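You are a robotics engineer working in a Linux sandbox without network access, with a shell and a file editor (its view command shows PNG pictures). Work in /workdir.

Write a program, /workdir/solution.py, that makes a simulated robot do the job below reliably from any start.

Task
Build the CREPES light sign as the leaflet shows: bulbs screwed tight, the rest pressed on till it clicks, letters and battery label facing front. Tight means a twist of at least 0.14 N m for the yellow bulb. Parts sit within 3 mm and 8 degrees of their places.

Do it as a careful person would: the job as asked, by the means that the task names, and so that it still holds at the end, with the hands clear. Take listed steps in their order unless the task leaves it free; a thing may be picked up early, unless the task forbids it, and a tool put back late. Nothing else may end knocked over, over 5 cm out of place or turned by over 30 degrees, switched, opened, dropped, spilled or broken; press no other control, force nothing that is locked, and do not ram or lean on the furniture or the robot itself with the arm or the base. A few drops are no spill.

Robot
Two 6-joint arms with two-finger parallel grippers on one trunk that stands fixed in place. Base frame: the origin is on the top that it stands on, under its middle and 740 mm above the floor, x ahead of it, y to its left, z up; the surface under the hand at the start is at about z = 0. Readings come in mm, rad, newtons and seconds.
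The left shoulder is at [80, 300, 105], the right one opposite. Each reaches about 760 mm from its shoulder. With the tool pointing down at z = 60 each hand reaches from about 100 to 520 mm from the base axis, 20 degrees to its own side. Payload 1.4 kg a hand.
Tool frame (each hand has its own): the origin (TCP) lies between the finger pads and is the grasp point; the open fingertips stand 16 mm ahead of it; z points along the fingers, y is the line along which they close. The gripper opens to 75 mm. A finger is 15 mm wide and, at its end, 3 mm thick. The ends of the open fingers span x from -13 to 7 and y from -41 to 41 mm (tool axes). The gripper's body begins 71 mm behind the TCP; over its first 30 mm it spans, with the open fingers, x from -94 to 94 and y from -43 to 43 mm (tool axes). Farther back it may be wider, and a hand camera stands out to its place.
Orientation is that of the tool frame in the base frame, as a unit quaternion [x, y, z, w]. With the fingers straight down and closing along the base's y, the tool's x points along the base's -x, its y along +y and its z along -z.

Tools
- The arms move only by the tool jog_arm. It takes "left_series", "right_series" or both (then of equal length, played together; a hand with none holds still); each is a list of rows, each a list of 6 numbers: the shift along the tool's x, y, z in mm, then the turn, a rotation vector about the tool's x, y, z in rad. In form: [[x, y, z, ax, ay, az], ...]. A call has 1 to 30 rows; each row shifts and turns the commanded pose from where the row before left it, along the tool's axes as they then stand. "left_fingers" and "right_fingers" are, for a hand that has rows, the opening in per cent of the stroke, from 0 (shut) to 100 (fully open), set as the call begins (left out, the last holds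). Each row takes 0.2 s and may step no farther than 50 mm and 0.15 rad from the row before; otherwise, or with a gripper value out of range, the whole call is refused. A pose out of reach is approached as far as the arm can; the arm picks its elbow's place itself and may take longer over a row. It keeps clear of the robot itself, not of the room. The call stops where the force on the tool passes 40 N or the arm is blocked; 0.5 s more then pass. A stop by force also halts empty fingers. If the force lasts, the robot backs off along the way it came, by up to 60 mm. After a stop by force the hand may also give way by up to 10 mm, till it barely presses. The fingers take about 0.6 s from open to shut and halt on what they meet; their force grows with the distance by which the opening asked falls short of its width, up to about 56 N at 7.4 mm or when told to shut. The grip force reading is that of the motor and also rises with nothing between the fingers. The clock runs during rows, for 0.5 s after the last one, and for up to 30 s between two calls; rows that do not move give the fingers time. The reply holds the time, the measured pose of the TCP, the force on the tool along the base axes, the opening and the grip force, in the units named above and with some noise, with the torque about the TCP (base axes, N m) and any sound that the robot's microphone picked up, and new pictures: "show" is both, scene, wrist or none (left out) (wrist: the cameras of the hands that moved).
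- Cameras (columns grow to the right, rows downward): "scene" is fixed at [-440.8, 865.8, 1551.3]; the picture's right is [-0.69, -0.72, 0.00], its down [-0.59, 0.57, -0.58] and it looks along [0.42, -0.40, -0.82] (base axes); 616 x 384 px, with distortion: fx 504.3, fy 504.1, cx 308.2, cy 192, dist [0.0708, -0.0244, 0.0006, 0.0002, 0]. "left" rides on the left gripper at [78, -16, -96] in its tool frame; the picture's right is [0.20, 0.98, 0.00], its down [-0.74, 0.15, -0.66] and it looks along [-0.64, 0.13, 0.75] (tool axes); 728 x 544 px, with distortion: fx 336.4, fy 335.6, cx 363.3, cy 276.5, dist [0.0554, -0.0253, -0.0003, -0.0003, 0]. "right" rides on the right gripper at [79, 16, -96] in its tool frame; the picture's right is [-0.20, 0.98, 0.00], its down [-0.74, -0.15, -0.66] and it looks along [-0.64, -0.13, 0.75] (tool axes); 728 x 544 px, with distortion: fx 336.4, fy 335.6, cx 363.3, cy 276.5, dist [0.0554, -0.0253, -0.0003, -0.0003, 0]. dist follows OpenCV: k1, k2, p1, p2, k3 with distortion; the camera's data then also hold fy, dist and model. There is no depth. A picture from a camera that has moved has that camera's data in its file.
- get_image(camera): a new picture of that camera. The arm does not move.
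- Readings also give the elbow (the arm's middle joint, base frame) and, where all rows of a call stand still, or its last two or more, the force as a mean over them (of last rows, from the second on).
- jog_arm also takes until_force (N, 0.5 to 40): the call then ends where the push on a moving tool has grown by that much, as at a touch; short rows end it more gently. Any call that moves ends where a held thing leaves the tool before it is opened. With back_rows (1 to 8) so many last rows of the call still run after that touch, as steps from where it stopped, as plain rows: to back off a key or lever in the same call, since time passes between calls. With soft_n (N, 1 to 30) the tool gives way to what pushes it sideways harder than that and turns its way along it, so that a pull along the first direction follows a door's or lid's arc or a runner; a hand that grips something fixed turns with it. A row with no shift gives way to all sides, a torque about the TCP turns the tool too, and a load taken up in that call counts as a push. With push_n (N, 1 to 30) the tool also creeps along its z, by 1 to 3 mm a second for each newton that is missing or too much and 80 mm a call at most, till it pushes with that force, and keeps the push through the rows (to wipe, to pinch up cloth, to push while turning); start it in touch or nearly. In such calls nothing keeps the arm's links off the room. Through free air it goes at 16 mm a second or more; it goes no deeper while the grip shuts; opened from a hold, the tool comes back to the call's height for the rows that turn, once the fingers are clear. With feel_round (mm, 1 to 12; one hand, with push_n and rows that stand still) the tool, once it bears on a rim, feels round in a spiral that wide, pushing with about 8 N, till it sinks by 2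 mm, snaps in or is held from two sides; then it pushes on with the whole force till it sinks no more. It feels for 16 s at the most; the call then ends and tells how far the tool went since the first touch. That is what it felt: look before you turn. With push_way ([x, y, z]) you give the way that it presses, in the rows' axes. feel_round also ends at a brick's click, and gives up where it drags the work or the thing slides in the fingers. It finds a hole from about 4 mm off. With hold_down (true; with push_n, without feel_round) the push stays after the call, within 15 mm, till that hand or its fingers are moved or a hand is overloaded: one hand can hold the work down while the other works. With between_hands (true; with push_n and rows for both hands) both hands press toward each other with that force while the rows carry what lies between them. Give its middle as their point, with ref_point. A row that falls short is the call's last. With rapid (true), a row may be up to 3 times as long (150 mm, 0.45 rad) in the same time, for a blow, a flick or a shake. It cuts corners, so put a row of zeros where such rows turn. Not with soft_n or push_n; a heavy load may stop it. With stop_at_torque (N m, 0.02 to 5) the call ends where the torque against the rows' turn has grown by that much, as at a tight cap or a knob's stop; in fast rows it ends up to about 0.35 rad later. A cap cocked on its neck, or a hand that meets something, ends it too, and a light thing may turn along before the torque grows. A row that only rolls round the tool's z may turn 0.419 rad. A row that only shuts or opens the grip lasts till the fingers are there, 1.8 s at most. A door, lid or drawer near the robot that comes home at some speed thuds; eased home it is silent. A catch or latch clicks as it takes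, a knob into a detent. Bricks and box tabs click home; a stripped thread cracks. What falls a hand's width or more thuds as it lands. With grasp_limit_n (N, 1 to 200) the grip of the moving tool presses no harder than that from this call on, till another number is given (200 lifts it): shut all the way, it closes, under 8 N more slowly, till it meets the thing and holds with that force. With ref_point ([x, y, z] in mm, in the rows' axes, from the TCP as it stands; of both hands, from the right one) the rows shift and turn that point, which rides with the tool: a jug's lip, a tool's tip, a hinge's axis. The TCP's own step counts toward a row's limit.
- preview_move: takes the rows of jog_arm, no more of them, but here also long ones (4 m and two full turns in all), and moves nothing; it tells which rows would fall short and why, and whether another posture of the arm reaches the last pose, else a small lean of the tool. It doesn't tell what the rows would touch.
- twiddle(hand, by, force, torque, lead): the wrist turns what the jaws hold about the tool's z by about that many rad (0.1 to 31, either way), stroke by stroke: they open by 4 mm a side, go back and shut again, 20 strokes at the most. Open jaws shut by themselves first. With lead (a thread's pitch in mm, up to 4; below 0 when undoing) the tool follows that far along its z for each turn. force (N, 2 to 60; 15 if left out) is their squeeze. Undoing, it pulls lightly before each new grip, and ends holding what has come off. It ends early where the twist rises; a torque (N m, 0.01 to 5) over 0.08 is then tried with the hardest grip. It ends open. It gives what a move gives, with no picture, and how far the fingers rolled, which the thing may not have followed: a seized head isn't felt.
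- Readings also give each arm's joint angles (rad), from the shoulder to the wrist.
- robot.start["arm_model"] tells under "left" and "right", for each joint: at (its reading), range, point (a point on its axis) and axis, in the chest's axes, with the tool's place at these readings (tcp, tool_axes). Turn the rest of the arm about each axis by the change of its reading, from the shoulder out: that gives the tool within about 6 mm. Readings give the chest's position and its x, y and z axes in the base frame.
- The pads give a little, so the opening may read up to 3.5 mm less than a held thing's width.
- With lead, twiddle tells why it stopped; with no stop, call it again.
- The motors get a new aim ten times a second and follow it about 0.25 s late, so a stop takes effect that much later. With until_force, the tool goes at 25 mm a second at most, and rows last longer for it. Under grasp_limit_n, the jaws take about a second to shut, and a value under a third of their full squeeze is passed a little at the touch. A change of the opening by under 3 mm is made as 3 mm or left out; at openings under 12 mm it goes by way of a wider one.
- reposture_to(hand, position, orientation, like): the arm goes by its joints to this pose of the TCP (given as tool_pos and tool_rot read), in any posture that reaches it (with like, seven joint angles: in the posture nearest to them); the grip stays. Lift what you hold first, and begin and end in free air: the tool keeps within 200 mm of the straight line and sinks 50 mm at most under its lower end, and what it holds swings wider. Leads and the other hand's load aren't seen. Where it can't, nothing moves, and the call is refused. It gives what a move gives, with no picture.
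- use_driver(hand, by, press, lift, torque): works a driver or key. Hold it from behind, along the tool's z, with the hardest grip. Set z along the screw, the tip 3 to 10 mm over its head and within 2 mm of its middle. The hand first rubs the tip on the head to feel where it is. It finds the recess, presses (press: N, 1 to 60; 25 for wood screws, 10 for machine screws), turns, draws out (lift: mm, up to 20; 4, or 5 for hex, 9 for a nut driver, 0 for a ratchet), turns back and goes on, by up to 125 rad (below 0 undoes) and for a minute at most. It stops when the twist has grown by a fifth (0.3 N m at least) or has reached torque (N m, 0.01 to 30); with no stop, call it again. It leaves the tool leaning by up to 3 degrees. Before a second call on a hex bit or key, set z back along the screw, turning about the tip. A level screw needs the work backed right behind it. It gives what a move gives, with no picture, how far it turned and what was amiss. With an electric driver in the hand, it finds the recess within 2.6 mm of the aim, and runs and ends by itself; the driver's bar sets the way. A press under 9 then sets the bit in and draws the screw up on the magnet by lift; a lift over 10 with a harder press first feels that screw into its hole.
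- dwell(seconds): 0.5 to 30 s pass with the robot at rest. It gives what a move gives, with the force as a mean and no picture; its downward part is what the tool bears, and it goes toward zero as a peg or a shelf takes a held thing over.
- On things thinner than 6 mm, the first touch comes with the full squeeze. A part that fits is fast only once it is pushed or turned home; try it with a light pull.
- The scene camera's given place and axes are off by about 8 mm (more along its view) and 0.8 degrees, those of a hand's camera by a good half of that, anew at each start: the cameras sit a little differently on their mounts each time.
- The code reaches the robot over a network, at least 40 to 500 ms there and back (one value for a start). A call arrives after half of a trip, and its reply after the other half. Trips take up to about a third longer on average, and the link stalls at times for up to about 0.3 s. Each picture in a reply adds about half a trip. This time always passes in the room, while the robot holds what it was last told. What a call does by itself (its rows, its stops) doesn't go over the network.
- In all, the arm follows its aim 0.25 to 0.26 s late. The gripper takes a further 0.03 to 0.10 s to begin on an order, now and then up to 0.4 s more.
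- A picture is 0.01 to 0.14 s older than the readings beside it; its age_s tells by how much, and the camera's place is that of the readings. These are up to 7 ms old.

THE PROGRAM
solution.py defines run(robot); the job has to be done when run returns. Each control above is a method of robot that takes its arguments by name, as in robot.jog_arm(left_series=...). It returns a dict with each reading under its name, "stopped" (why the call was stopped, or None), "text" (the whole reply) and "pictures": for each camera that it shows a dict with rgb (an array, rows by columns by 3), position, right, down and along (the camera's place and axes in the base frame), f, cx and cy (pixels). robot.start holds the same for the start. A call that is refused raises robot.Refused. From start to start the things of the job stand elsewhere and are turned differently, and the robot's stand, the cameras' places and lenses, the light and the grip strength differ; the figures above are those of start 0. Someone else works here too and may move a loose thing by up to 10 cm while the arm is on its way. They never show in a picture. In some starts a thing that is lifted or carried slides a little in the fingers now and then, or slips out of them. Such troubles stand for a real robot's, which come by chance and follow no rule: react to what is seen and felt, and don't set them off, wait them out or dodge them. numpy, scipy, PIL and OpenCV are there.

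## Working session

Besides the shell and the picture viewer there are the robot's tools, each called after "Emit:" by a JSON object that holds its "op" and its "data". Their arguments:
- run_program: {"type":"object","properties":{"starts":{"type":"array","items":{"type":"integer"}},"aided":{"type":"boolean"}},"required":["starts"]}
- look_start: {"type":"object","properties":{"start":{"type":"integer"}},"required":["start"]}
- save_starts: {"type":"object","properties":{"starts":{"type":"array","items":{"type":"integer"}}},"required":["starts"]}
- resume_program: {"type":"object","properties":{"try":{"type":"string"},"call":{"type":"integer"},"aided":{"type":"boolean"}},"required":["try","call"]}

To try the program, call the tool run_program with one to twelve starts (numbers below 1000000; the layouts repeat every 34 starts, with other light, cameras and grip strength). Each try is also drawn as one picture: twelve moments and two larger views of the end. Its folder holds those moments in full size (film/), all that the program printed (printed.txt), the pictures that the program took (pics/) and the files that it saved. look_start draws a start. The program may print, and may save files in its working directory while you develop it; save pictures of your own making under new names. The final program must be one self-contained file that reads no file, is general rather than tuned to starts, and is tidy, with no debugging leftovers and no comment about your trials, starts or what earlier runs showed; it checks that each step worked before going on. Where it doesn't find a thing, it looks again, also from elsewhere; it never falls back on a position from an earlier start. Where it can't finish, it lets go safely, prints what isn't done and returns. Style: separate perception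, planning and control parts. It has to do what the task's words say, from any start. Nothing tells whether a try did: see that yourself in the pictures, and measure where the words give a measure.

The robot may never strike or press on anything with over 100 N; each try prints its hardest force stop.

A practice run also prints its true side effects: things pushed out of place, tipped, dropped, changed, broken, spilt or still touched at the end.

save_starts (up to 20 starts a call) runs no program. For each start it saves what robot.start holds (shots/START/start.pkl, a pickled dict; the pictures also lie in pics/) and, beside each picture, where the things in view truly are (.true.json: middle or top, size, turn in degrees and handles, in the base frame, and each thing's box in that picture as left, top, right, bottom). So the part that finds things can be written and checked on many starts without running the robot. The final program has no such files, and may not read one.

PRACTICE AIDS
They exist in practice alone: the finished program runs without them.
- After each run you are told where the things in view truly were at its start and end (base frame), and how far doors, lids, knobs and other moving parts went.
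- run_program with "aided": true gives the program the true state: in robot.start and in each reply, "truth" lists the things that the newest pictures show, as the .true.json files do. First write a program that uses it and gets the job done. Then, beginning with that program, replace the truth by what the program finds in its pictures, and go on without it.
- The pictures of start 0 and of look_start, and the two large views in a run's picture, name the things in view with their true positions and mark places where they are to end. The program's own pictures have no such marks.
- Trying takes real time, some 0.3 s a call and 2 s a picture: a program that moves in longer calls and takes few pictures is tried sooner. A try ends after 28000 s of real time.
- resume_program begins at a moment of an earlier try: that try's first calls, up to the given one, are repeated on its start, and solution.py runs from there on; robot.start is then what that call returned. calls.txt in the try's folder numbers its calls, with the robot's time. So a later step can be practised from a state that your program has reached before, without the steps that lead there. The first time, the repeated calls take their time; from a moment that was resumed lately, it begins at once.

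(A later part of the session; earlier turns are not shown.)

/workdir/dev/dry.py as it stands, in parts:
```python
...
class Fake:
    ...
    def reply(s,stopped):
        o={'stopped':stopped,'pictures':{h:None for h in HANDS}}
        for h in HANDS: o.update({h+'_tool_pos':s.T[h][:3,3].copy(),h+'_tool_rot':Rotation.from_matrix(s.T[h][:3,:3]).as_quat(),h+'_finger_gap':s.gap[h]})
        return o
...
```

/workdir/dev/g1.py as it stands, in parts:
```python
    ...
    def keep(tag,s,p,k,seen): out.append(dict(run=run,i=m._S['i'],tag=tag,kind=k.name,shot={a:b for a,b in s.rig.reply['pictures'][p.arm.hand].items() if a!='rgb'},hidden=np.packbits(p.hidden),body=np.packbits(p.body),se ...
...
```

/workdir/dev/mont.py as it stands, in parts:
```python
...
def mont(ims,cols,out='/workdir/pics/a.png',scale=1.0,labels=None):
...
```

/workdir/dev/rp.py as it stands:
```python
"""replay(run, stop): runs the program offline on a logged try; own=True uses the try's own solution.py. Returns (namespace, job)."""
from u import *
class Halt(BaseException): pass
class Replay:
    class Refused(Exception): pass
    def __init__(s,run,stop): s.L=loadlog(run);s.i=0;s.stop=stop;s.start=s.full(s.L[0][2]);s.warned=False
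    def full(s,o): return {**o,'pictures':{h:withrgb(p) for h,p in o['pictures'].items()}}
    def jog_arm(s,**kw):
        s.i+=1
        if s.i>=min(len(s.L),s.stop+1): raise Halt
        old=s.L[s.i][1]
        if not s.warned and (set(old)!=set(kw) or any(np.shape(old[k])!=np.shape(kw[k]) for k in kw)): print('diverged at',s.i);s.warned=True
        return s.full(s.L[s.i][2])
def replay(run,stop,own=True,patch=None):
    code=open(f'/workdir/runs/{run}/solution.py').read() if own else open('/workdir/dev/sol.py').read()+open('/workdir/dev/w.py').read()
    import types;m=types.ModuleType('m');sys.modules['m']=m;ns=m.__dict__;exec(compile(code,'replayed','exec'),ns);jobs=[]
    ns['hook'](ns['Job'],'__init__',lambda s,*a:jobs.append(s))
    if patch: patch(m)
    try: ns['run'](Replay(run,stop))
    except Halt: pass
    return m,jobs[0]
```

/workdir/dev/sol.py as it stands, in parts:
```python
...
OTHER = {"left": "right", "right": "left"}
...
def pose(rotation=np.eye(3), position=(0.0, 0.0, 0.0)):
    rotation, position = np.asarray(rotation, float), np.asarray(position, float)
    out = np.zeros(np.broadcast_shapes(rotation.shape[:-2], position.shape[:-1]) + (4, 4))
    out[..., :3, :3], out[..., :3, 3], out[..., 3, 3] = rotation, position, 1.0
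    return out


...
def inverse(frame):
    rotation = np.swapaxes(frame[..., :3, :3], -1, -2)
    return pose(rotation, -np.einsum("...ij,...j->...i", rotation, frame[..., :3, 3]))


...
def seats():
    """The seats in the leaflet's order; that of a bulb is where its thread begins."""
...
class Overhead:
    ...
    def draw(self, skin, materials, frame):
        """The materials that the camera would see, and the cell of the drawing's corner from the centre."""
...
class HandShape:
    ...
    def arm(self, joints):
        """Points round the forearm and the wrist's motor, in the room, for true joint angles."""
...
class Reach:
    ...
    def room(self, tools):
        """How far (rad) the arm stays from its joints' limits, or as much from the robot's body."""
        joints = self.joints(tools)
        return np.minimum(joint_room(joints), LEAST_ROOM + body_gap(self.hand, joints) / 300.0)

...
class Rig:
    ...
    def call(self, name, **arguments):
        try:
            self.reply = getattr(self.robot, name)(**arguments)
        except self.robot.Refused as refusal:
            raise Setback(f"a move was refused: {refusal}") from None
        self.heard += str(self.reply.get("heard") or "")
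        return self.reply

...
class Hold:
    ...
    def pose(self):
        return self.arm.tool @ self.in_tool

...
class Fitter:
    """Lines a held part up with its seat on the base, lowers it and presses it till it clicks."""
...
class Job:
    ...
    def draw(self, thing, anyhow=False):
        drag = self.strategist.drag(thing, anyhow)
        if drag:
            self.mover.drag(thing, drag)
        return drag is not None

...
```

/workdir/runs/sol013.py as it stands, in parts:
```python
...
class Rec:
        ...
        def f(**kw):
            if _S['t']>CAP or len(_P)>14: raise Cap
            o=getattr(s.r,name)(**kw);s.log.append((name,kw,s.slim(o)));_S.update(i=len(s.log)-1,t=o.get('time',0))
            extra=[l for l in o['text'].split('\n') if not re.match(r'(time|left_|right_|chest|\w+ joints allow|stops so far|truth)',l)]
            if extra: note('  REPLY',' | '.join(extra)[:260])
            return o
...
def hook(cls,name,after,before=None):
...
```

View /workdir/pics/a.png

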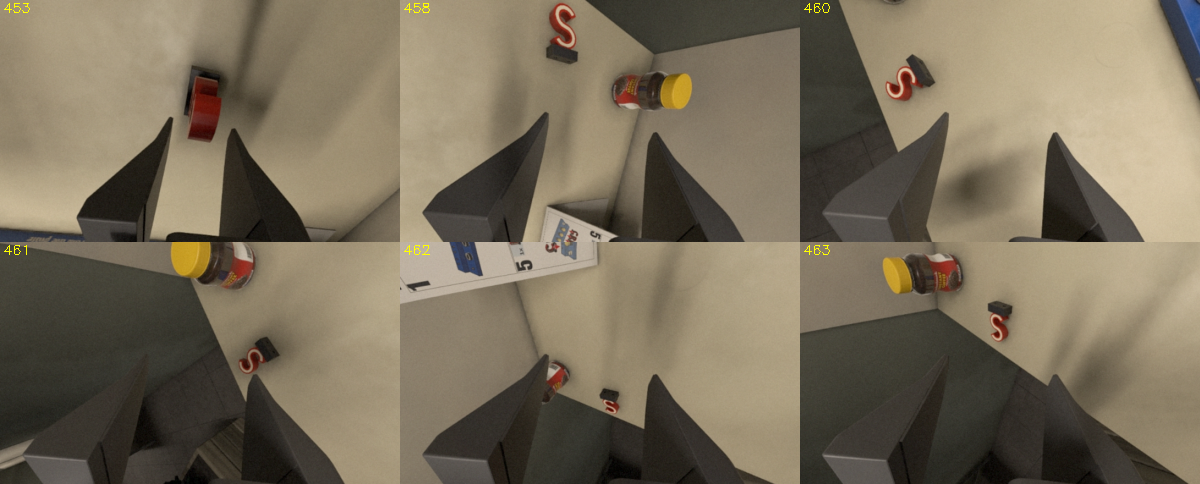

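```bash
cd /workdir/dev; awk '$1>=223 && $1<=332' ../runs/013_start13/notes.txt | cut -c1-150 | egrep -v "look |DRAG.*None|things$" | head -90
```

```text
223 681s DONE knob
223 681s PLAN battery [ 553. -138.   15.] cpu 0.9
225 689s PLAN battery [ 553. -138.   15.] cpu 1.0
226 694s PLAN battery [ 553. -138.   15.] cpu 1.0
228 706s PLAN battery [ 553. -138.   15.] cpu 1.0
228 706s DRAG battery [ 553. -138.   15.] True right [  8. 260.   0.] 34 cpu 1.0
230 717s   sight battery 0.86 96 [ 5.7  0.1 -4.2 -0.1 -1.2  0.6]
233 729s   sight battery 0.75 84 [ 5.7  1.2 -2.5  0.2 -0.4  0.6]
233 729s   dragged to [575. 124.  15.]
233 729s PLAN battery [575. 124.  15.] cpu 0.9
233 729s ASIDE R [481. 263.  13.] l>[202. -49.  16.]
235 741s   sight R 0.77 251 [ 0.4 -2.7 -1.8 -0.4 -0.2  0.2]
237 746s   took 45.00 [ 0.8  0.   3.3 -0.  -0.2  0. ] F [-2.0, 0.0, -0.2]
238 751s   held  [-0.3 -0.1 -0.4 -0.1  0.5 -0.1] gap 45.00 0.77/233
241 756s   put
241 756s PLAN battery [575. 124.  15.] cpu 0.8
241 756s DRAG battery [575. 124.  15.] False left [-48.  64.   0.] 22 cpu 0.8
242 764s   sight battery 0.78 131 [ 3.6 -4.1  5.9 -0.7  0.   0.4]
244 772s   sight battery 0.87 137 [ 2.7 -1.   1.7 -1.   0.2  0.2]
244 772s   dragged to [541. 176.  13.]
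244 772s PLAN battery [541. 176.  13.] l/90>[499. 268.  15.]l l/60>[ 220. -180.    1.]u r/0>[ 365. -190.   30.]u cpu 2.3
246 783s   sight battery 0.87 74 [-1.9 -1.3 -0.5  0.   0.2 -0.3]
248 787s   took 39.60 [-1.3  0.   3.1  0.   0.1 -0. ] F [-2.8, -0.5, 0.1]
250 795s   held  [ 0.8  0.1 -0.2  0.  -0.2  0.2] gap 39.60 0.88/78
253 799s   put
253 799s PLAN battery [481. 298.  15.] l/65>[ 260. -260.    1.]u r/0>[ 365. -190.   30.]u cpu 1.1
254 807s   sight battery 0.97 60 [-2.2 -5.7  1.2 -0.4 -0.1  0. ]
254 807s PRINT battery: the battery does not lie as was thought
254 807s PLAN battery [483. 300.  10.] cpu 0.9
254 807s ASIDE C [560. 396.  13.] l>[142. 118.  16.]
255 816s   sight C 0.77 194 [ 2.8 -0.5 -0.9 -0.  -0.2 -0.2]
258 820s   took 49.50 [ 1.3  0.  -0.2 -0.   0.1 -0. ] F [-2.1, -0.8, 0.4]
259 826s   held  [ 0.3  0.  -0.5  0.2  0.1  0.4] gap 49.50 0.59/129 0.60/130 0.59/129 0.60/130 0.59/129 0.60/130 0.60/130
262 831s   put
262 831s PLAN battery [483. 300.  10.] cpu 0.8
263 837s PLAN battery [483. 300.  10.] cpu 0.9
263 837s ASIDE P [300. 239.  13.] l>[ 242. -142.   16.]
265 848s   sight P 0.81 194 [-0.7  1.5  1.9 -0.5 -0.   0.2]
267 852s   took 49.50 [ 0.   0.   2.9 -0.  -0.   0. ] F [0.6, -1.2, -0.2]
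269 862s   held  [ 0.3  0.1  0.8  0.3 -0.6  1.4] gap 49.50 0.75/161
272 867s   put
272 867s PLAN battery [483. 300.  10.] cpu 0.9
272 867s DRAG battery [483. 300.  10.] True left [-101.  173.    0.] 0 cpu 2.0
273 877s   sight battery 0.85 120 [ 1.6  1.9  0.7  0.2 -0.1 -1.2]
275 885s   FORCE [3.1, -6.2, 19.0] drag
276 887s   sight battery 0.84 122 [ 0.4  2.5 -0.2 -0.3  0.4 -0.5]
276 887s   dragged to [382. 460.  15.]
276 887s PLAN battery [382. 460.  15.] l/100>[416. 430.  15.]l l/50>[160.  40.   1.]u r/8>[ 365. -189.   30.]u cpu 2.7
277 892s   sight battery 0.90 56 [-0.4  0.5 -1.6 -0.  -0.5  0.1]
280 897s   took 39.60 [-0.3  0.  -0.8  0.  -0.1  0. ] F [-1.0, -1.5, -0.3]
281 901s   held  [ 1.   0.   1.   0.3 -0.2 -0.6] gap 39.60 0.95/59
284 906s   put
284 906s PLAN battery [381. 419.  15.] l/50>[280. 120.   1.]u r/0>[ 365. -189.   30.]u cpu 1.2
285 910s   sight battery 0.91 119 [ 0.5 -3.1 -4.6 -1.2 -1.2  0.2]
288 915s   took 39.60 [ 0.5  0.  -0.5  0.   0.1  0. ] F [-1.4, -0.8, -0.2]
289 921s   held  [ 0.5 -0.1 -0.4 -0.3  0.6 -0.1] gap 39.60 0.94/84
292 926s   put
294 935s   sight battery 0.93 67 [ 0.2  3.4  2.2  0.6  0.2 -0.2]
294 935s   label (np.float64(1.0), np.float64(1.0))
294 935s PLAN battery [281. 125.  40.] r/8>[ 365. -189.   30.]u cpu 0.8
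295 941s   sight battery 0.83 104 [-1.8 -3.1 -1.1 -0.2  0.6 -1.4]
299 947s   took 27.60 [-1.   0.  -0.6 -0.   0.1 -0. ] F [0.8, 1.8, -0.7]
300 952s   held  [ 1.6  0.1 -0.4  0.1 -0.9 -0. ] gap 27.60 0.86/82
300 952s   seat [ 3.2  0.4 63.1 -0.1  0.9 -0. ] 0.47/170 moved [-1.   0.1  0.3] TRUE [372.0, -179.0, 131.0] yaw -90.0 tilt 1
302 956s   held  [ 1.5  0.1 -0.4  0.1 -0.9 -0. ] gap 27.60 0.89/85
302 956s   seat [ 1.3 -0.3 21.8 -0.6 -0.1 -0.1] 0.46/121 moved [-1.2 -0.1  0.1] TRUE [372.0, -176.0, 90.0] yaw -90.0 tilt 1
303 958s   held  [ 1.2 -0.  -0.2  0.  -0.7 -0.1] gap 27.60 0.82/78
303 958s   seat [-0.8  0.1 26.4 -0.1 -0.2  0.2] 0.46/134 moved [-0.6 -0.2 -0.2] TRUE [372.0, -175.0, 95.0] yaw -90.0 tilt 0
304 961s   held  [ 1.3  0.  -0.3 -0.  -0.8 -0.1] gap 27.60 0.81/77
304 961s   seat [-1.1 -0.2 26.3  0.1  0.4 -0.2] 0.47/138 moved [-0.3  0.1 -0.1] TRUE [371.0, -174.0, 94.0] yaw -90.0 tilt 0
305 963s   held  [ 1.1 -0.1 -0.2 -0.1 -0.6 -0.3] gap 27.60 0.82/78
305 963s   seat [ 0.9  0.7 26.4 -0.2 -0.3  0.2] 0.46/130 moved [-0.6  0.2  0.1] TRUE [372.0, -176.0, 95.0] yaw -90.0 tilt 0
306 965s   held  [ 1.3  0.  -0.4 -0.  -0.7 -0.1] gap 27.60 0.82/79
306 965s   seat [-0.9 -0.6 26.2 -0.1  0.2 -0.1] 0.43/119 moved [0. 0. 0.] TRUE [371.0, -176.0, 94.0] yaw -90.0 tilt 0
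307 968s   FORCE [-0.5, -2.2, 15.9] sink
307 968s   sink [16.5  0.6 11.7  0.5 -3.7  0.4] [-0.5, -2.2, 15.9]
308 970s   bear 18.00 [22.3 -1.3  4.   0.1 -5.   0.8] [1.9, -1.0, 26.6]
309 972s   bear 26.00 [22.8 -2.1  0.5 -0.3 -5.1  0.5] [1.5, -2.0, 28.7]
310 974s   bear 33.00 [23.  -2.4 -1.8 -0.5 -5.   0.4] [-0.2, -5.0, 31.2]
311 975s   bear 0.00 [25.9  0.9  5.3  1.1 -5.8  0.6] [-0.1, 0.6, 8.1]
312 978s   sink [ 2.2  1.5 29.5  0.2 -0.4  0.2] [-1.4, -0.6, -2.7]
313 980s   held SLID [  7.5  -0.4   2.2   0.8 -19.8   1.2] gap 27.60 0.18/18 0.47/50 0.47/50 0.77/58 0.47/50 0.33/33 0.47/50
313 980s   seat [-12.1   1.   28.3   1.2  19.3  -1.2] 0.46/133 moved [-0.7  0.2  0.2] TRUE [370.0, -167.0, 98.0] yaw -90.0 tilt 36
315 985s   RESUME
315 985s PRINT battery: a move was cut short: something is in the way
317 991s   FORCE [4.1, 5.0, 20.6] resume
317 991s   RESUME
317 991s PRINT battery: a move was cut short: it fell short
319 995s   RESUME
319 995s PRINT battery: a move was cut short: it fell short
```

```bash
cd /workdir/dev; cat > v1.py <<'E'
"""v1.py run call...: overlay of base fit and held part at Fitter.locate"""
from rp import *
run=sys.argv[1];calls=[int(a) for a in sys.argv[2:]];ims=[];keep=[]
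def patch(m):
    def aft(s,r,b,p,seat):
        if m._S['i'] in calls:
            h=s.mover.hold;f=m._S['m'];items=[(s.eyes.base,f.seen_from)]+([(h.thing.kind.model,inverse(p.arm.mount)@h.in_tool)] if h else [])
            ims.append(draw(p,items,1.3)[:560]);keep.append(dict(rgb=p.rgb,file=None))
    m.hook(m.Fitter,'locate',aft)
replay(run,max(calls),patch=patch);mont(ims,2,scale=1.0,labels=[str(c) for c in calls])
E
python3 v1.py 013_start13 300 305
```

```text
305 963s real 90.41 cpu 90.89 1 prints, last: ['battery: the battery does not lie as was thought']
```

View /workdir/pics/a.png

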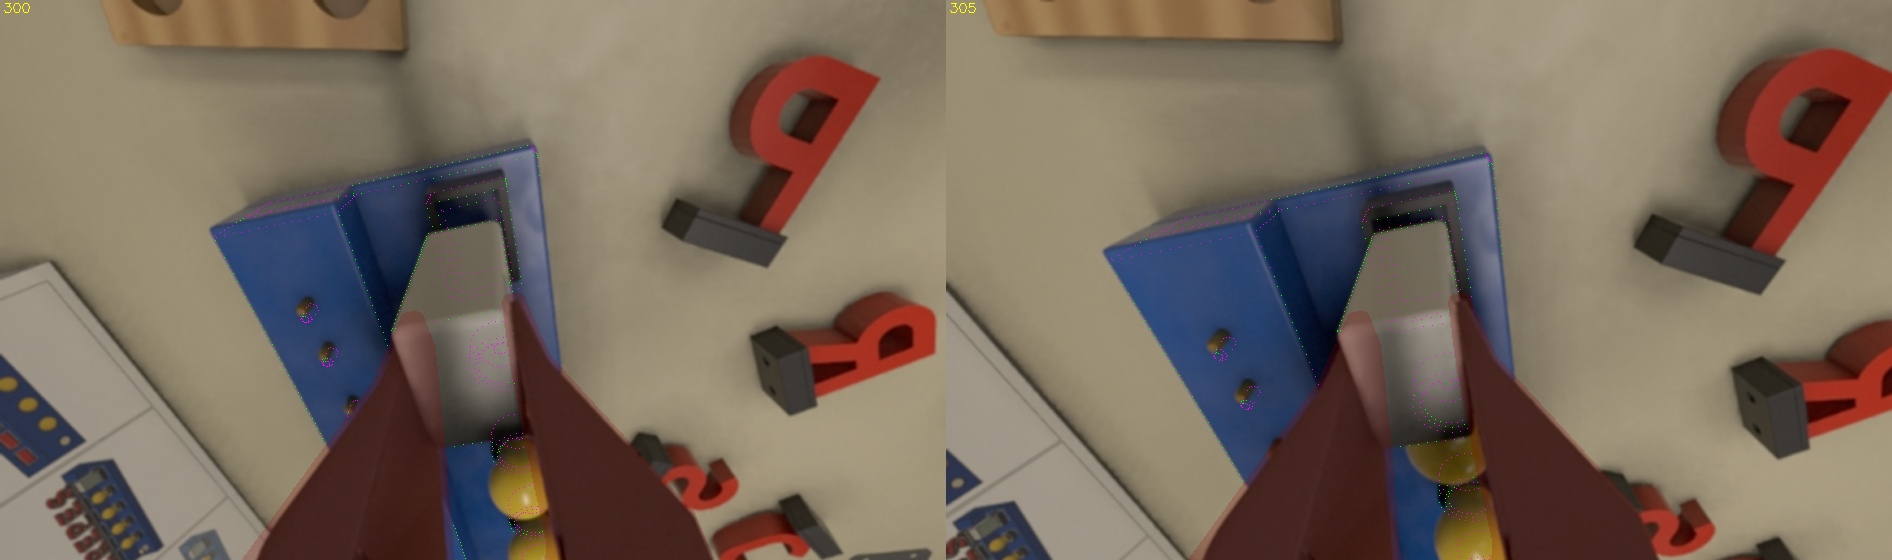

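```bash
cd /workdir/dev; cat > ds.py <<'E'
"""ds.py run: dataset of locate/sight calls -> /workdir/runs/RUN/ds.pkl"""
from rp import *
run=sys.argv[1];out=[]
def patch(m):
    def common(s,p):
        C=s.rig.calibration;h=s.mover.hold if hasattr(s,'mover') else s.hold;R=s.rig.robot.r;pic=R.L[R.i][2]['pictures'][p.arm.hand]
        return dict(i=m._S['i'],pic=pic,hand=p.arm.hand,joints=p.joints,gap=p.gap,mount=p.arm.mount,tool=p.tool,values=C.values.copy(),spread=C.spread.copy(),truth=s.rig.reply.get('truth'),
          other=s.rig.arms[OTHER[p.arm.hand]].joints,things=[(t.kind.name,t.pose.copy(),t.seat is not None) for t in s.room.things],
          hold=h and (h.thing.kind.name,h.in_tool.copy(),h.gripped.copy()))
    m.hook(m.Fitter,'locate',lambda s,r,b,p,seat:out.append({**b,'what':'locate','seat':s.room.seats.index(seat),'result':r,'support':m._S['m'].support}),lambda s,p,seat:common(s,p))
m,job=replay(run,9999,patch=patch)
pickle.dump(out,open(f'/workdir/runs/{run}/ds.pkl','wb'))
E
(for s in 13 3 0; do python3 ds.py 013_start$s; done > /tmp/ds1 2>&1 &); (for s in 5 9 22; do python3 ds.py 013_start$s; done > /tmp/ds2 2>&1 &); cat ../src/40*.py
```

```text
# ----------------------------------------------------------------------------------------------
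# Perception: pictures and fitting models to them
# ----------------------------------------------------------------------------------------------


def ramp(values, low, high):
    return np.clip((values - low) / (high - low), 0.0, 1.0)


def disc(radius):
    return np.uint8(np.hypot(*np.mgrid[-radius:radius + 1, -radius:radius + 1]) <= radius + 0.4)


def commonest(values):
    counts, borders = np.histogram(values, 60)
    peak = np.argmax(ndimage.uniform_filter1d(counts, 5))
    return (borders[peak] + borders[peak + 1]) / 2


class Picture:
    """One camera picture with its lens and, for each material, how much each pixel looks like it."""

    def __init__(self, shot):
        axes = np.array([shot["right"], shot["down"], shot["along"]], float).T
        self.given = pose(Rotation.from_matrix(axes).as_matrix(), shot["position"])
        self.camera = self.given
        self.focal = np.array([shot["f"], shot.get("fy", shot["f"])], float)
        self.centre = np.array([shot["cx"], shot["cy"]], float) - 0.5
        self.lens = np.array(shot.get("dist", np.zeros(5)), float)
        self.rgb = cv2.GaussianBlur(np.asarray(shot["rgb"], np.float32), (0, 0), 0.7)
        self.size = np.array(self.rgb.shape[1::-1])
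        self.hidden = np.zeros(self.rgb.shape[:2], np.uint8)
        self.looks = self._classify()

    def _classify(self):
        red, green, blue = cv2.split(cv2.GaussianBlur(self.rgb, (0, 0), 0.6) + 4.0)
        bright = np.maximum(np.maximum(red, green), blue)
        looks = np.zeros((TABLE + 1,) + red.shape, np.float32)
        looks[NOTHING] = 1.0
        looks[BLUE] = ramp((blue - red) / (blue + red + 30.0), 0.04, 0.16)
        looks[RED] = np.maximum(ramp(red / green, 1.45, 2.1), ramp(red - green, 24.0, 42.0))
        looks[RED] *= ramp((green - blue) / np.maximum(red - green, 1.0), 0.55, 0.38)
        redness = np.maximum(np.log(red / green) - 0.11, 0.01)
        looks[RED] *= ramp(redness / cv2.dilate(redness, disc(3)), 0.28, 0.48)
        looks[YELLOW] = ramp(green / blue, 1.6, 2.3) * ramp(red / green, 1.55, 1.42)
        looks[BRASS] = ramp(blue / red, 1.3, 0.9)
        looks[STEEL] = (1 - looks[[BLUE, RED, YELLOW]].max(0)) * ramp(bright, 14.0, 28.0)
        cool, warm = (cv2.GaussianBlur(np.log(channel / green), (0, 0), 1.0) for channel in (blue, red))
        beige = (cool > -0.42) & (cool < -0.19) & (warm > 0.0) & (warm < 0.22) & (green > 60.0)
        usual = [commonest(tint[beige]) for tint in (cool, warm)] if beige.sum() > 500 else [-0.27, 0.11]
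        cool, warm, light = cool - usual[0], warm - usual[1], green / (np.median(green[beige]) if beige.any() else 140.0)
        plain = np.float32((np.abs(cool) < 0.09) & (np.abs(warm) < 0.07) & (light > 0.5))
        sheen = np.maximum(cv2.blur(cool * plain, (71, 71)) / (cv2.blur(plain, (71, 71)) + 0.02), 0.0)
        looks[PALE] = ramp(np.abs(warm + 0.01), 0.10, 0.07) * ramp(light, 0.35, 0.5)
        looks[PALE] *= ramp(cool - sheen, 0.025, 0.06) * ramp(cool, 0.36, 0.28)
        looks[BLACK] = ramp(bright, 105.0, 65.0) * ramp(blue - red, 45.0, 25.0) * (1 - looks[RED])
        looks[BLACK] *= 0.52 + 0.48 * ramp(cool, 0.04, 0.12) * ramp(cool, 0.65, 0.45)
        looks[GREEN] = ramp(warm, -0.22, -0.34) * ramp(green / blue, 1.0, 1.1) * ramp(green - red, 3.0, 9.0)
        looks[TABLE] = ramp(np.abs(warm), 0.07, 0.05) * ramp(cool, 0.05, 0.035) * ramp(cool, -0.16, -0.12)
        looks[TABLE] *= ramp(light, 0.48, 0.58)
        return np.uint8(255 * looks)

    def look_of(self, materials, pixels):
        """How much (0 to 1) each pixel looks like the material given for it."""
        cells = np.clip(np.round(pixels), 0, self.size - 1).astype(int)
        return self.looks[materials, cells[..., 1], cells[..., 0]] / 255.0

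    def project(self, points):
        """Pixels of points given in the camera's axes."""
        flat = points[..., :2] / np.maximum(points[..., 2:], 1e-3)
        square = np.minimum(np.sum(flat ** 2, -1, keepdims=True), 2.5)
        k1, k2, p1, p2, k3 = self.lens
        x, y = flat[..., :1], flat[..., 1:]
        skew = np.concatenate([2 * p1 * x * y + p2 * (square + 2 * x * x),
                               2 * p2 * x * y + p1 * (square + 2 * y * y)], -1)
        skew = np.clip(skew, -0.01, 0.01)
        return (flat * (1 + square * (k1 + square * (k2 + square * k3))) + skew) * self.focal + self.centre

    def rays(self, pixels):
        """Directions, in the camera's axes, of pixels."""
        matrix = np.array([[self.focal[0], 0, self.centre[0]], [0, self.focal[1], self.centre[1]], [0, 0, 1]])
        flat = cv2.undistortPoints(np.asarray(pixels, float).reshape(-1, 1, 2), matrix, self.lens)[:, 0]
        return np.c_[flat, np.ones(len(flat))]

    def pixels_of(self, points):
        """Pixels of points given in the room."""
        return self.project(carry(inverse(self.camera), points))

    def colours(self, pixels):
        pixels = np.asarray(pixels, np.float32)
        return cv2.remap(self.rgb, pixels[..., 0], pixels[..., 1], cv2.INTER_LINEAR, borderMode=cv2.BORDER_REPLICATE)

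    def shows(self, pixels, border=3):
        """Which pixels lie in the picture and are not covered by the hand."""
        within = np.all((pixels > border) & (pixels < self.size - 1 - border), -1)
        cells = np.clip(pixels, 0, self.size - 1).astype(int)
        return within & (self.hidden[cells[..., 1], cells[..., 0]] == 0)

    def cover(self, points, grow, mask=None):
        """Marks the hull of points (camera axes) as hiding what lies behind it."""
        points = points[points[:, 2] > 8.0]
        if len(points) > 2:
            hull = cv2.convexHull(np.int32(np.clip(self.project(points), -4000, 4000)))
            mask = self.hidden if mask is None else mask
            cv2.fillConvexPoly(mask, hull, 1)
            cv2.polylines(mask, [hull], True, 1, 2 * grow + 1)


class Contour:
    """The edges of a model that a camera sees, with the material on each side of them."""

    def __init__(self, model, seen_from, picture, blockers=()):
        eye = inverse(seen_from)[:3, 3]
        view = unit(model.points - eye)
        a, b = np.sum(model.first * view, 1), np.sum(model.second * view, 1)
        rim = a * b < 0
        crease = (np.maximum(a, b) < -0.12) & model.sharp
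        keep = np.flatnonzero(rim | crease)
        view, rim, first, second = view[keep], rim[keep, None], model.first[keep], model.second[keep]
        outward = unit(np.where(rim, np.abs(b[keep, None]) * first + np.abs(a[keep, None]) * second, first + second))
        points = model.points[keep] + model.radius[keep] * outward
        across = np.where(rim, outward, unit(np.cross(view, np.cross(first, second))))
        near_first = (a < b)[keep, None]
        near, far = np.where(near_first, first, second), np.where(near_first, second, first)
        lifted = points + np.where(rim, 1.4 * near - model.sharp[keep, None] * far, near + far)
        seen = carry(seen_from, points)
        visible = (seen[:, 2] > 20.0) & picture.shows(picture.project(seen), -25)
        visible[visible] = model.first_hit(lifted[visible], -view[visible]) == NOTHING
        for blocker, frame in blockers:
            into = inverse(frame) @ seen_from
            visible[visible] = blocker.first_hit(carry(into, lifted[visible]),
                                                 -view[visible] @ into[:3, :3].T) == NOTHING
        self.index = keep[visible]
        self.points, self.across, self.rim = points[visible], across[visible], rim[visible, 0]
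        self.inner = model.material[self.index]
        behind = model.first_hit(self.points + 1.6 * self.across, view[visible])
        self.outer = np.where(self.rim, behind, self.inner)

    def in_picture(self, seen_from, picture):
        """Camera points, pixels and unit normals in the picture."""
        seen = carry(seen_from, self.points)
        across = self.across @ seen_from[:3, :3].T
        pixels = picture.project(seen)
        along = unit(picture.project(seen + 0.2 * np.cross(across, unit(seen))) - pixels)
        normals = along[:, ::-1] * [1, -1]
        sign = np.sign(np.sum(normals * (picture.project(seen + 0.2 * across) - pixels), 1))
        return seen, pixels, normals * sign[:, None]

    def match(self, picture, pixels, normals, reach):
        """How far along its normal each edge is found (pixels), and how well it shows (0 to 1)."""
        steps = np.arange(-np.ceil(2 * reach) - 3, np.ceil(2 * reach) + 4)
        line = pixels[:, None] + steps[None, :, None] * normals[:, None]
        beside = normals[:, None, ::-1] * [1.2, -1.2]
        colour = sum(picture.colours(line + k * beside) for k in (-1, 0, 1)) / 3
        rows = np.arange(len(pixels))
        slope = np.linalg.norm(colour[:, 4:-2] - colour[:, 2:-4], axis=2)
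        level = (colour[:, 5:-1] + colour[:, 1:-5]).sum(2) / 6 + 25.0
        inner, outer = (np.where(side == PALE, STEEL, side) for side in (self.inner, self.outer))
        own, other = picture.look_of(inner[:, None], line), picture.look_of(outer[:, None], line)
        own = np.maximum(own, (inner == BLACK)[:, None] * 0.7 * picture.look_of(PALE, line))
        within = np.maximum(own[:, 1:-5], (inner == YELLOW)[:, None] * own[:, np.maximum(np.arange(-2, len(steps) - 8), 0)])
        plain = (inner == outer) | (inner == STEEL)
        beyond = np.where((self.outer == NOTHING)[:, None], 1 - 0.85 * own, other)
        fitting = within * np.where(plain[:, None], np.maximum(other, 0.5), beyond)[:, 5:-1]
        contrast = np.maximum(slope - 2.0, 0.0) / level
        strength = contrast / (contrast + 0.08) * fitting * picture.shows(line[:, 3:-3])
        peak = np.zeros(slope.shape, bool)
        peak[:, 1:-1] = (slope[:, 1:-1] >= slope[:, :-2]) & (slope[:, 1:-1] > slope[:, 2:])
        steps = steps[3:-3]
        best = np.argmax(strength * peak * np.exp(-0.5 * (steps / (1.2 * reach)) ** 2), 1).clip(1, len(steps) - 2)
        before, at, after = (slope[rows, best + k] for k in (-1, 0, 1))
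        fine = np.clip(0.5 * (after - before) / np.maximum(2 * at - before - after, 1e-6), -0.5, 0.5)
        return steps[best] + fine, (strength * peak)[rows, best] * picture.shows(pixels)


def edge_jacobian(points, seen, normals, rotation, picture):
    """Pixels that each edge moves along its normal for a small step of the model in its own axes."""
    scaled = normals * picture.focal / seen[:, 2:]
    pull = np.c_[scaled, -np.sum(scaled * seen[:, :2], 1) / seen[:, 2]] @ rotation
    return np.c_[pull, np.cross(points, pull)]


@dataclass
class Fit:
    """A model's pose in the camera's axes, what the picture tells of it, and its edges: share met, met, in view."""
    seen_from: np.ndarray
    information: np.ndarray
    support: float
    count: int
    shown: int


def fit_model(model, picture, guess, spread, reaches, blockers=(), start=None):
    """Moves a model till its edges lie on those of the picture; spread is the guess's covariance."""
    current, firmness = guess if start is None else start, np.linalg.inv(spread)
    for reach in reaches:
        contour = Contour(model, current, picture, blockers)
        if len(contour.points) < 8:
            return Fit(current, np.zeros((6, 6)), 0.0, 0, 0)
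        trust = np.where(contour.inner != contour.outer, 1.0, 0.4 if reach < 5 else 0.1)
        trust = np.where(contour.inner == PALE, 1.0, trust * np.where(contour.rim, 1.0, 0.5))
        for _ in range(2):
            _, pixels, normals = contour.in_picture(current, picture)
            offsets, strength = contour.match(picture, pixels, normals, reach)
            found = pixels + offsets[:, None] * normals
            scale = max(0.35 * reach, 0.5)
            for _ in range(3):
                seen = carry(current, contour.points)
                miss = np.sum((found - picture.project(seen)) * normals, 1)
                weight = trust * strength / (1 + (miss / scale) ** 2) / (2.0 * scale) ** 2
                jacobian = edge_jacobian(contour.points, seen, normals, current[:3, :3], picture)
                information = jacobian.T @ (weight[:, None] * jacobian)
                pull = jacobian.T @ (weight * miss) - firmness @ to_step(inverse(guess) @ current)
                current = current @ from_step(np.linalg.solve(information + firmness, pull))
    usable = picture.shows(pixels) * trust
    met = usable * ramp(strength, 0.1, 0.35) * (np.abs(miss) < 1.5)
    return Fit(current, information, met.sum() / max(usable.sum(), 1.0), int((met > 0.1).sum()), int((usable > 0).sum()))


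def spread_of(shifts, turns, about=(0.0, 0.0, 0.0), axes=np.eye(3)):
    """Covariance of a pose step, from deviations (mm, degrees) along given axes about a point."""
    deviations = np.concatenate([np.broadcast_to(shifts, 3), np.radians(np.broadcast_to(turns, 3))])
    spread = adjoint(pose(axes, about)) * deviations
    return spread @ spread.T


def adjoint(frame):
    """Takes a small step in a frame's own axes to the same step in its parent's."""
    rotation = frame[:3, :3]
    return np.block([[rotation, np.cross(frame[:3, 3], rotation.T).T], [np.zeros((3, 3)), rotation]])
```

```bash
cd /workdir/dev; awk '$1>=213 && $1<=284' ../runs/013_start5/notes.txt | cut -c1-150 | egrep -v "look |DRAG.*None|things$|held|sight|took|put" | head -50; echo; awk '$1>=443' ../runs/013_start22/notes.txt | cut -c1-150 | egrep -v "look |things$|held|sight|took|put" | head -40
```

```text
213 670s DONE knob
213 670s PLAN battery [ 348. -412.   15.] r/50>[ 280. -420.    1.]u r/0>[ 353. -202.   30.]u cpu 2.4
224 706s   label None
225 710s   label None
226 715s   label None
227 718s   label None
227 718s PLAN battery [ 280. -420.   38.] r/24>[ 280. -420.    1.]u r/0>[ 353. -202.   30.]u cpu 0.9
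235 741s   label None
236 744s   label None
237 750s   label None
238 754s   label None
238 754s PLAN battery [ 280. -418.   38.] r/8>[180. -80.   1.]u r/0>[ 353. -202.   30.]u cpu 1.0
247 776s   label (np.float64(-1.0), np.float64(1.0))
247 776s PLAN battery [178. -88.  38.] l/120>[270. 296.  15.]l l/70>[ 200. -160.    1.]u r/0>[ 353. -202.   30.]u cpu 10.5
257 815s PLAN battery [257. 262.  15.] l/70>[ 200. -160.    1.]u r/0>[ 353. -202.   30.]u cpu 2.6
259 826s   FORCE [-2.7, -9.8, 15.5] take
260 828s   FORCE [-4.5, -11.4, 20.7] correct
261 830s   FORCE [-4.6, -7.7, 19.6] grip
263 836s   RESUME
267 842s PLAN battery [ 198. -160.   38.] r/0>[ 353. -202.   30.]u cpu 0.8
273 864s   seat [-0.4  2.5 69.   2.  -0.1  0.3] 0.69/442 moved [ 1.3 -1.2 -1. ] TRUE [355.0, -202.0, 136.0] yaw -88.0 tilt 1
275 868s   seat [ 0.6  1.9 23.1 -0.3 -0.3  0.4] 0.67/389 moved [ 2.1 -1.7 -1.3] TRUE [356.0, -202.0, 90.0] yaw -88.0 tilt 1
276 871s   seat [ 0.9 -0.2 25.8 -0.1 -0.1 -0.1] 0.68/392 moved [ 1.8 -1.4 -1.1] TRUE [354.0, -203.0, 93.0] yaw -89.0 tilt 1
277 874s   seat [ 0.3 -0.3 27.6 -0.1  0.1 -0.1] 0.67/389 moved [ 1.7 -1.1 -1. ] TRUE [353.0, -203.0, 95.0] yaw -89.0 tilt 1
278 877s   sink [-1.4 -0.   2.7  0.3  0.1  0.1] [0.4, 0.7, 7.0]
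279 879s   REPLY heard: snap
279 879s   bear 18.00 [-1.8  1.  -0.9  0.3 -0.2  0.3] [0.3, -0.5, 18.4]
280 881s   bear 0.00 [-0.2  0.   0.5  0.3 -0.1  0.1] [-1.8, 0.6, 0.2]
282 884s DONE battery
282 884s PLAN letter 1 (C) [343. 444.  13.] l/70>[ 200. -160.    0.]u l/14>[423. 135.  62.]u cpu 1.4
284 892s PRINT letter 1 (C): the C does not lie as was thought
284 892s PLAN letter 1 (C) [349. 436.  14.] l/90>[157. 440.  16.]l l/60>[300. 420.   0.]u l/7>[423. 134.  62.]u cpu 5.4

443 1262s DONE letter 5 (E)
443 1262s PLAN letter 6 (S) [497.   4.  13.] cpu 0.5
443 1262s DRAG S [497.   4.  13.] False None cpu 0.5
445 1272s PLAN letter 6 (S) [497.   4.  13.] cpu 0.6
445 1272s DRAG S [497.   4.  13.] False None cpu 0.5
447 1282s PLAN letter 6 (S) [497.   4.  13.] cpu 0.5
447 1282s DRAG S [497.   4.  13.] False None cpu 0.5
449 1291s PLAN letter 6 (S) [497.   4.  13.] cpu 0.7
449 1291s DRAG S [497.   4.  13.] False None cpu 0.6
449 1291s DRAG S [497.   4.  13.] True None cpu 2.9
449 1291s PLAN letter 6 (S) [497.   4.  13.] cpu 0.7
449 1291s DRAG S [497.   4.  13.] False None cpu 0.6
449 1291s DRAG S [497.   4.  13.] True None cpu 2.9
449 1291s PLAN letter 6 (S) [497.   4.  13.] cpu 0.7
449 1291s DRAG S [497.   4.  13.] False None cpu 0.7
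450 1304s PLAN letter 6 (S) [497.   4.  13.] cpu 0.7
450 1304s DRAG S [497.   4.  13.] False None cpu 0.7
450 1304s DRAG S [497.   4.  13.] True right [ 15. -79.   0.] 28 cpu 2.7
454 1323s   dragged to [514. -60.  12.]
454 1323s PLAN letter 6 (S) [514. -60.  12.] cpu 0.7
454 1323s DRAG S [514. -60.  12.] False None cpu 0.7
454 1323s DRAG S [514. -60.  12.] True right [-10. -79.   0.] 17 cpu 0.8
458 1341s   dragged to [ 511. -130.   13.]
458 1341s PLAN letter 6 (S) [ 511. -130.   13.] cpu 0.7
458 1341s DRAG S [ 511. -130.   13.] False None cpu 0.4
459 1345s PLAN letter 6 (S) [ 511. -130.   13.] cpu 0.7
459 1345s DRAG S [ 511. -130.   13.] False None cpu 0.4
459 1345s DRAG S [ 511. -130.   13.] True right [ -0. 180.   0.] 22 cpu 1.4
463 1365s   dragged to [516.  47.  12.]
463 1365s PLAN letter 6 (S) [516.  47.  12.] cpu 0.7
463 1365s DRAG S [516.  47.  12.] False None cpu 0.6
463 1365s DRAG S [516.  47.  12.] True left [-8. 80.  0.] 17 cpu 1.3
467 1384s   dragged to [516. 111.  13.]
467 1384s PLAN letter 6 (S) [516. 111.  13.] cpu 0.7
467 1384s DRAG S [516. 111.  13.] False left [ -8. 260.   0.] 11 cpu 0.9
471 1399s   dragged to [512. 366.  11.]
471 1399s PLAN letter 6 (S) [512. 366.  11.] l/80>[162. 502.  16.]l l/70>[ 240. -220.    0.]u r/14>[ 413. -108.   62.]u cpu 3.7
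475 1410s PRINT letter 6 (S): the S was not gripped
475 1410s PLAN letter 6 (S) [511. 364.  10.] l/70>[238. 558.  16.]l l/55>[180.   0.   0.]u r/14>[ 413. -108.   62.]u cpu 3.7
483 1430s PLAN letter 6 (S) [256. 517.  13.] l/60>[160. -80.   0.]u r/14>[ 413. -108.   62.]u cpu 1.2
```

```bash
cd /workdir; wc -l src/*.py; tail -3 /tmp/ds1 /tmp/ds2; ls runs | tail -20
```

```text
    13 src/00_head.py
   157 src/10_geometry.py
   192 src/20_solids.py
   117 src/30_parts.py
   230 src/40_vision.py
    74 src/42_search.py
   110 src/45_calibration.py
   167 src/55_grips.py
   143 src/60_space.py
   117 src/65_transfers.py
    88 src/66_strokes.py
    55 src/67_views.py
   194 src/70_rig.py
   268 src/75_eyes.py
   123 src/78_room.py
   216 src/80_moves.py
   189 src/81_scout.py
    97 src/82_fitting.py
    75 src/85_screwing.py
    87 src/86_plans.py
   166 src/90_job.py
  2878 total
009_start1
009_start13
009_start22
009_start3
009_start5
010_start0
011_start22
012_start0
012_start1
012_start13
012_start22
012_start3
012_start5
013_start0
013_start13
013_start22
013_start3
013_start5
013_start9
sol013.pytail: option used in invalid context -- 3
```

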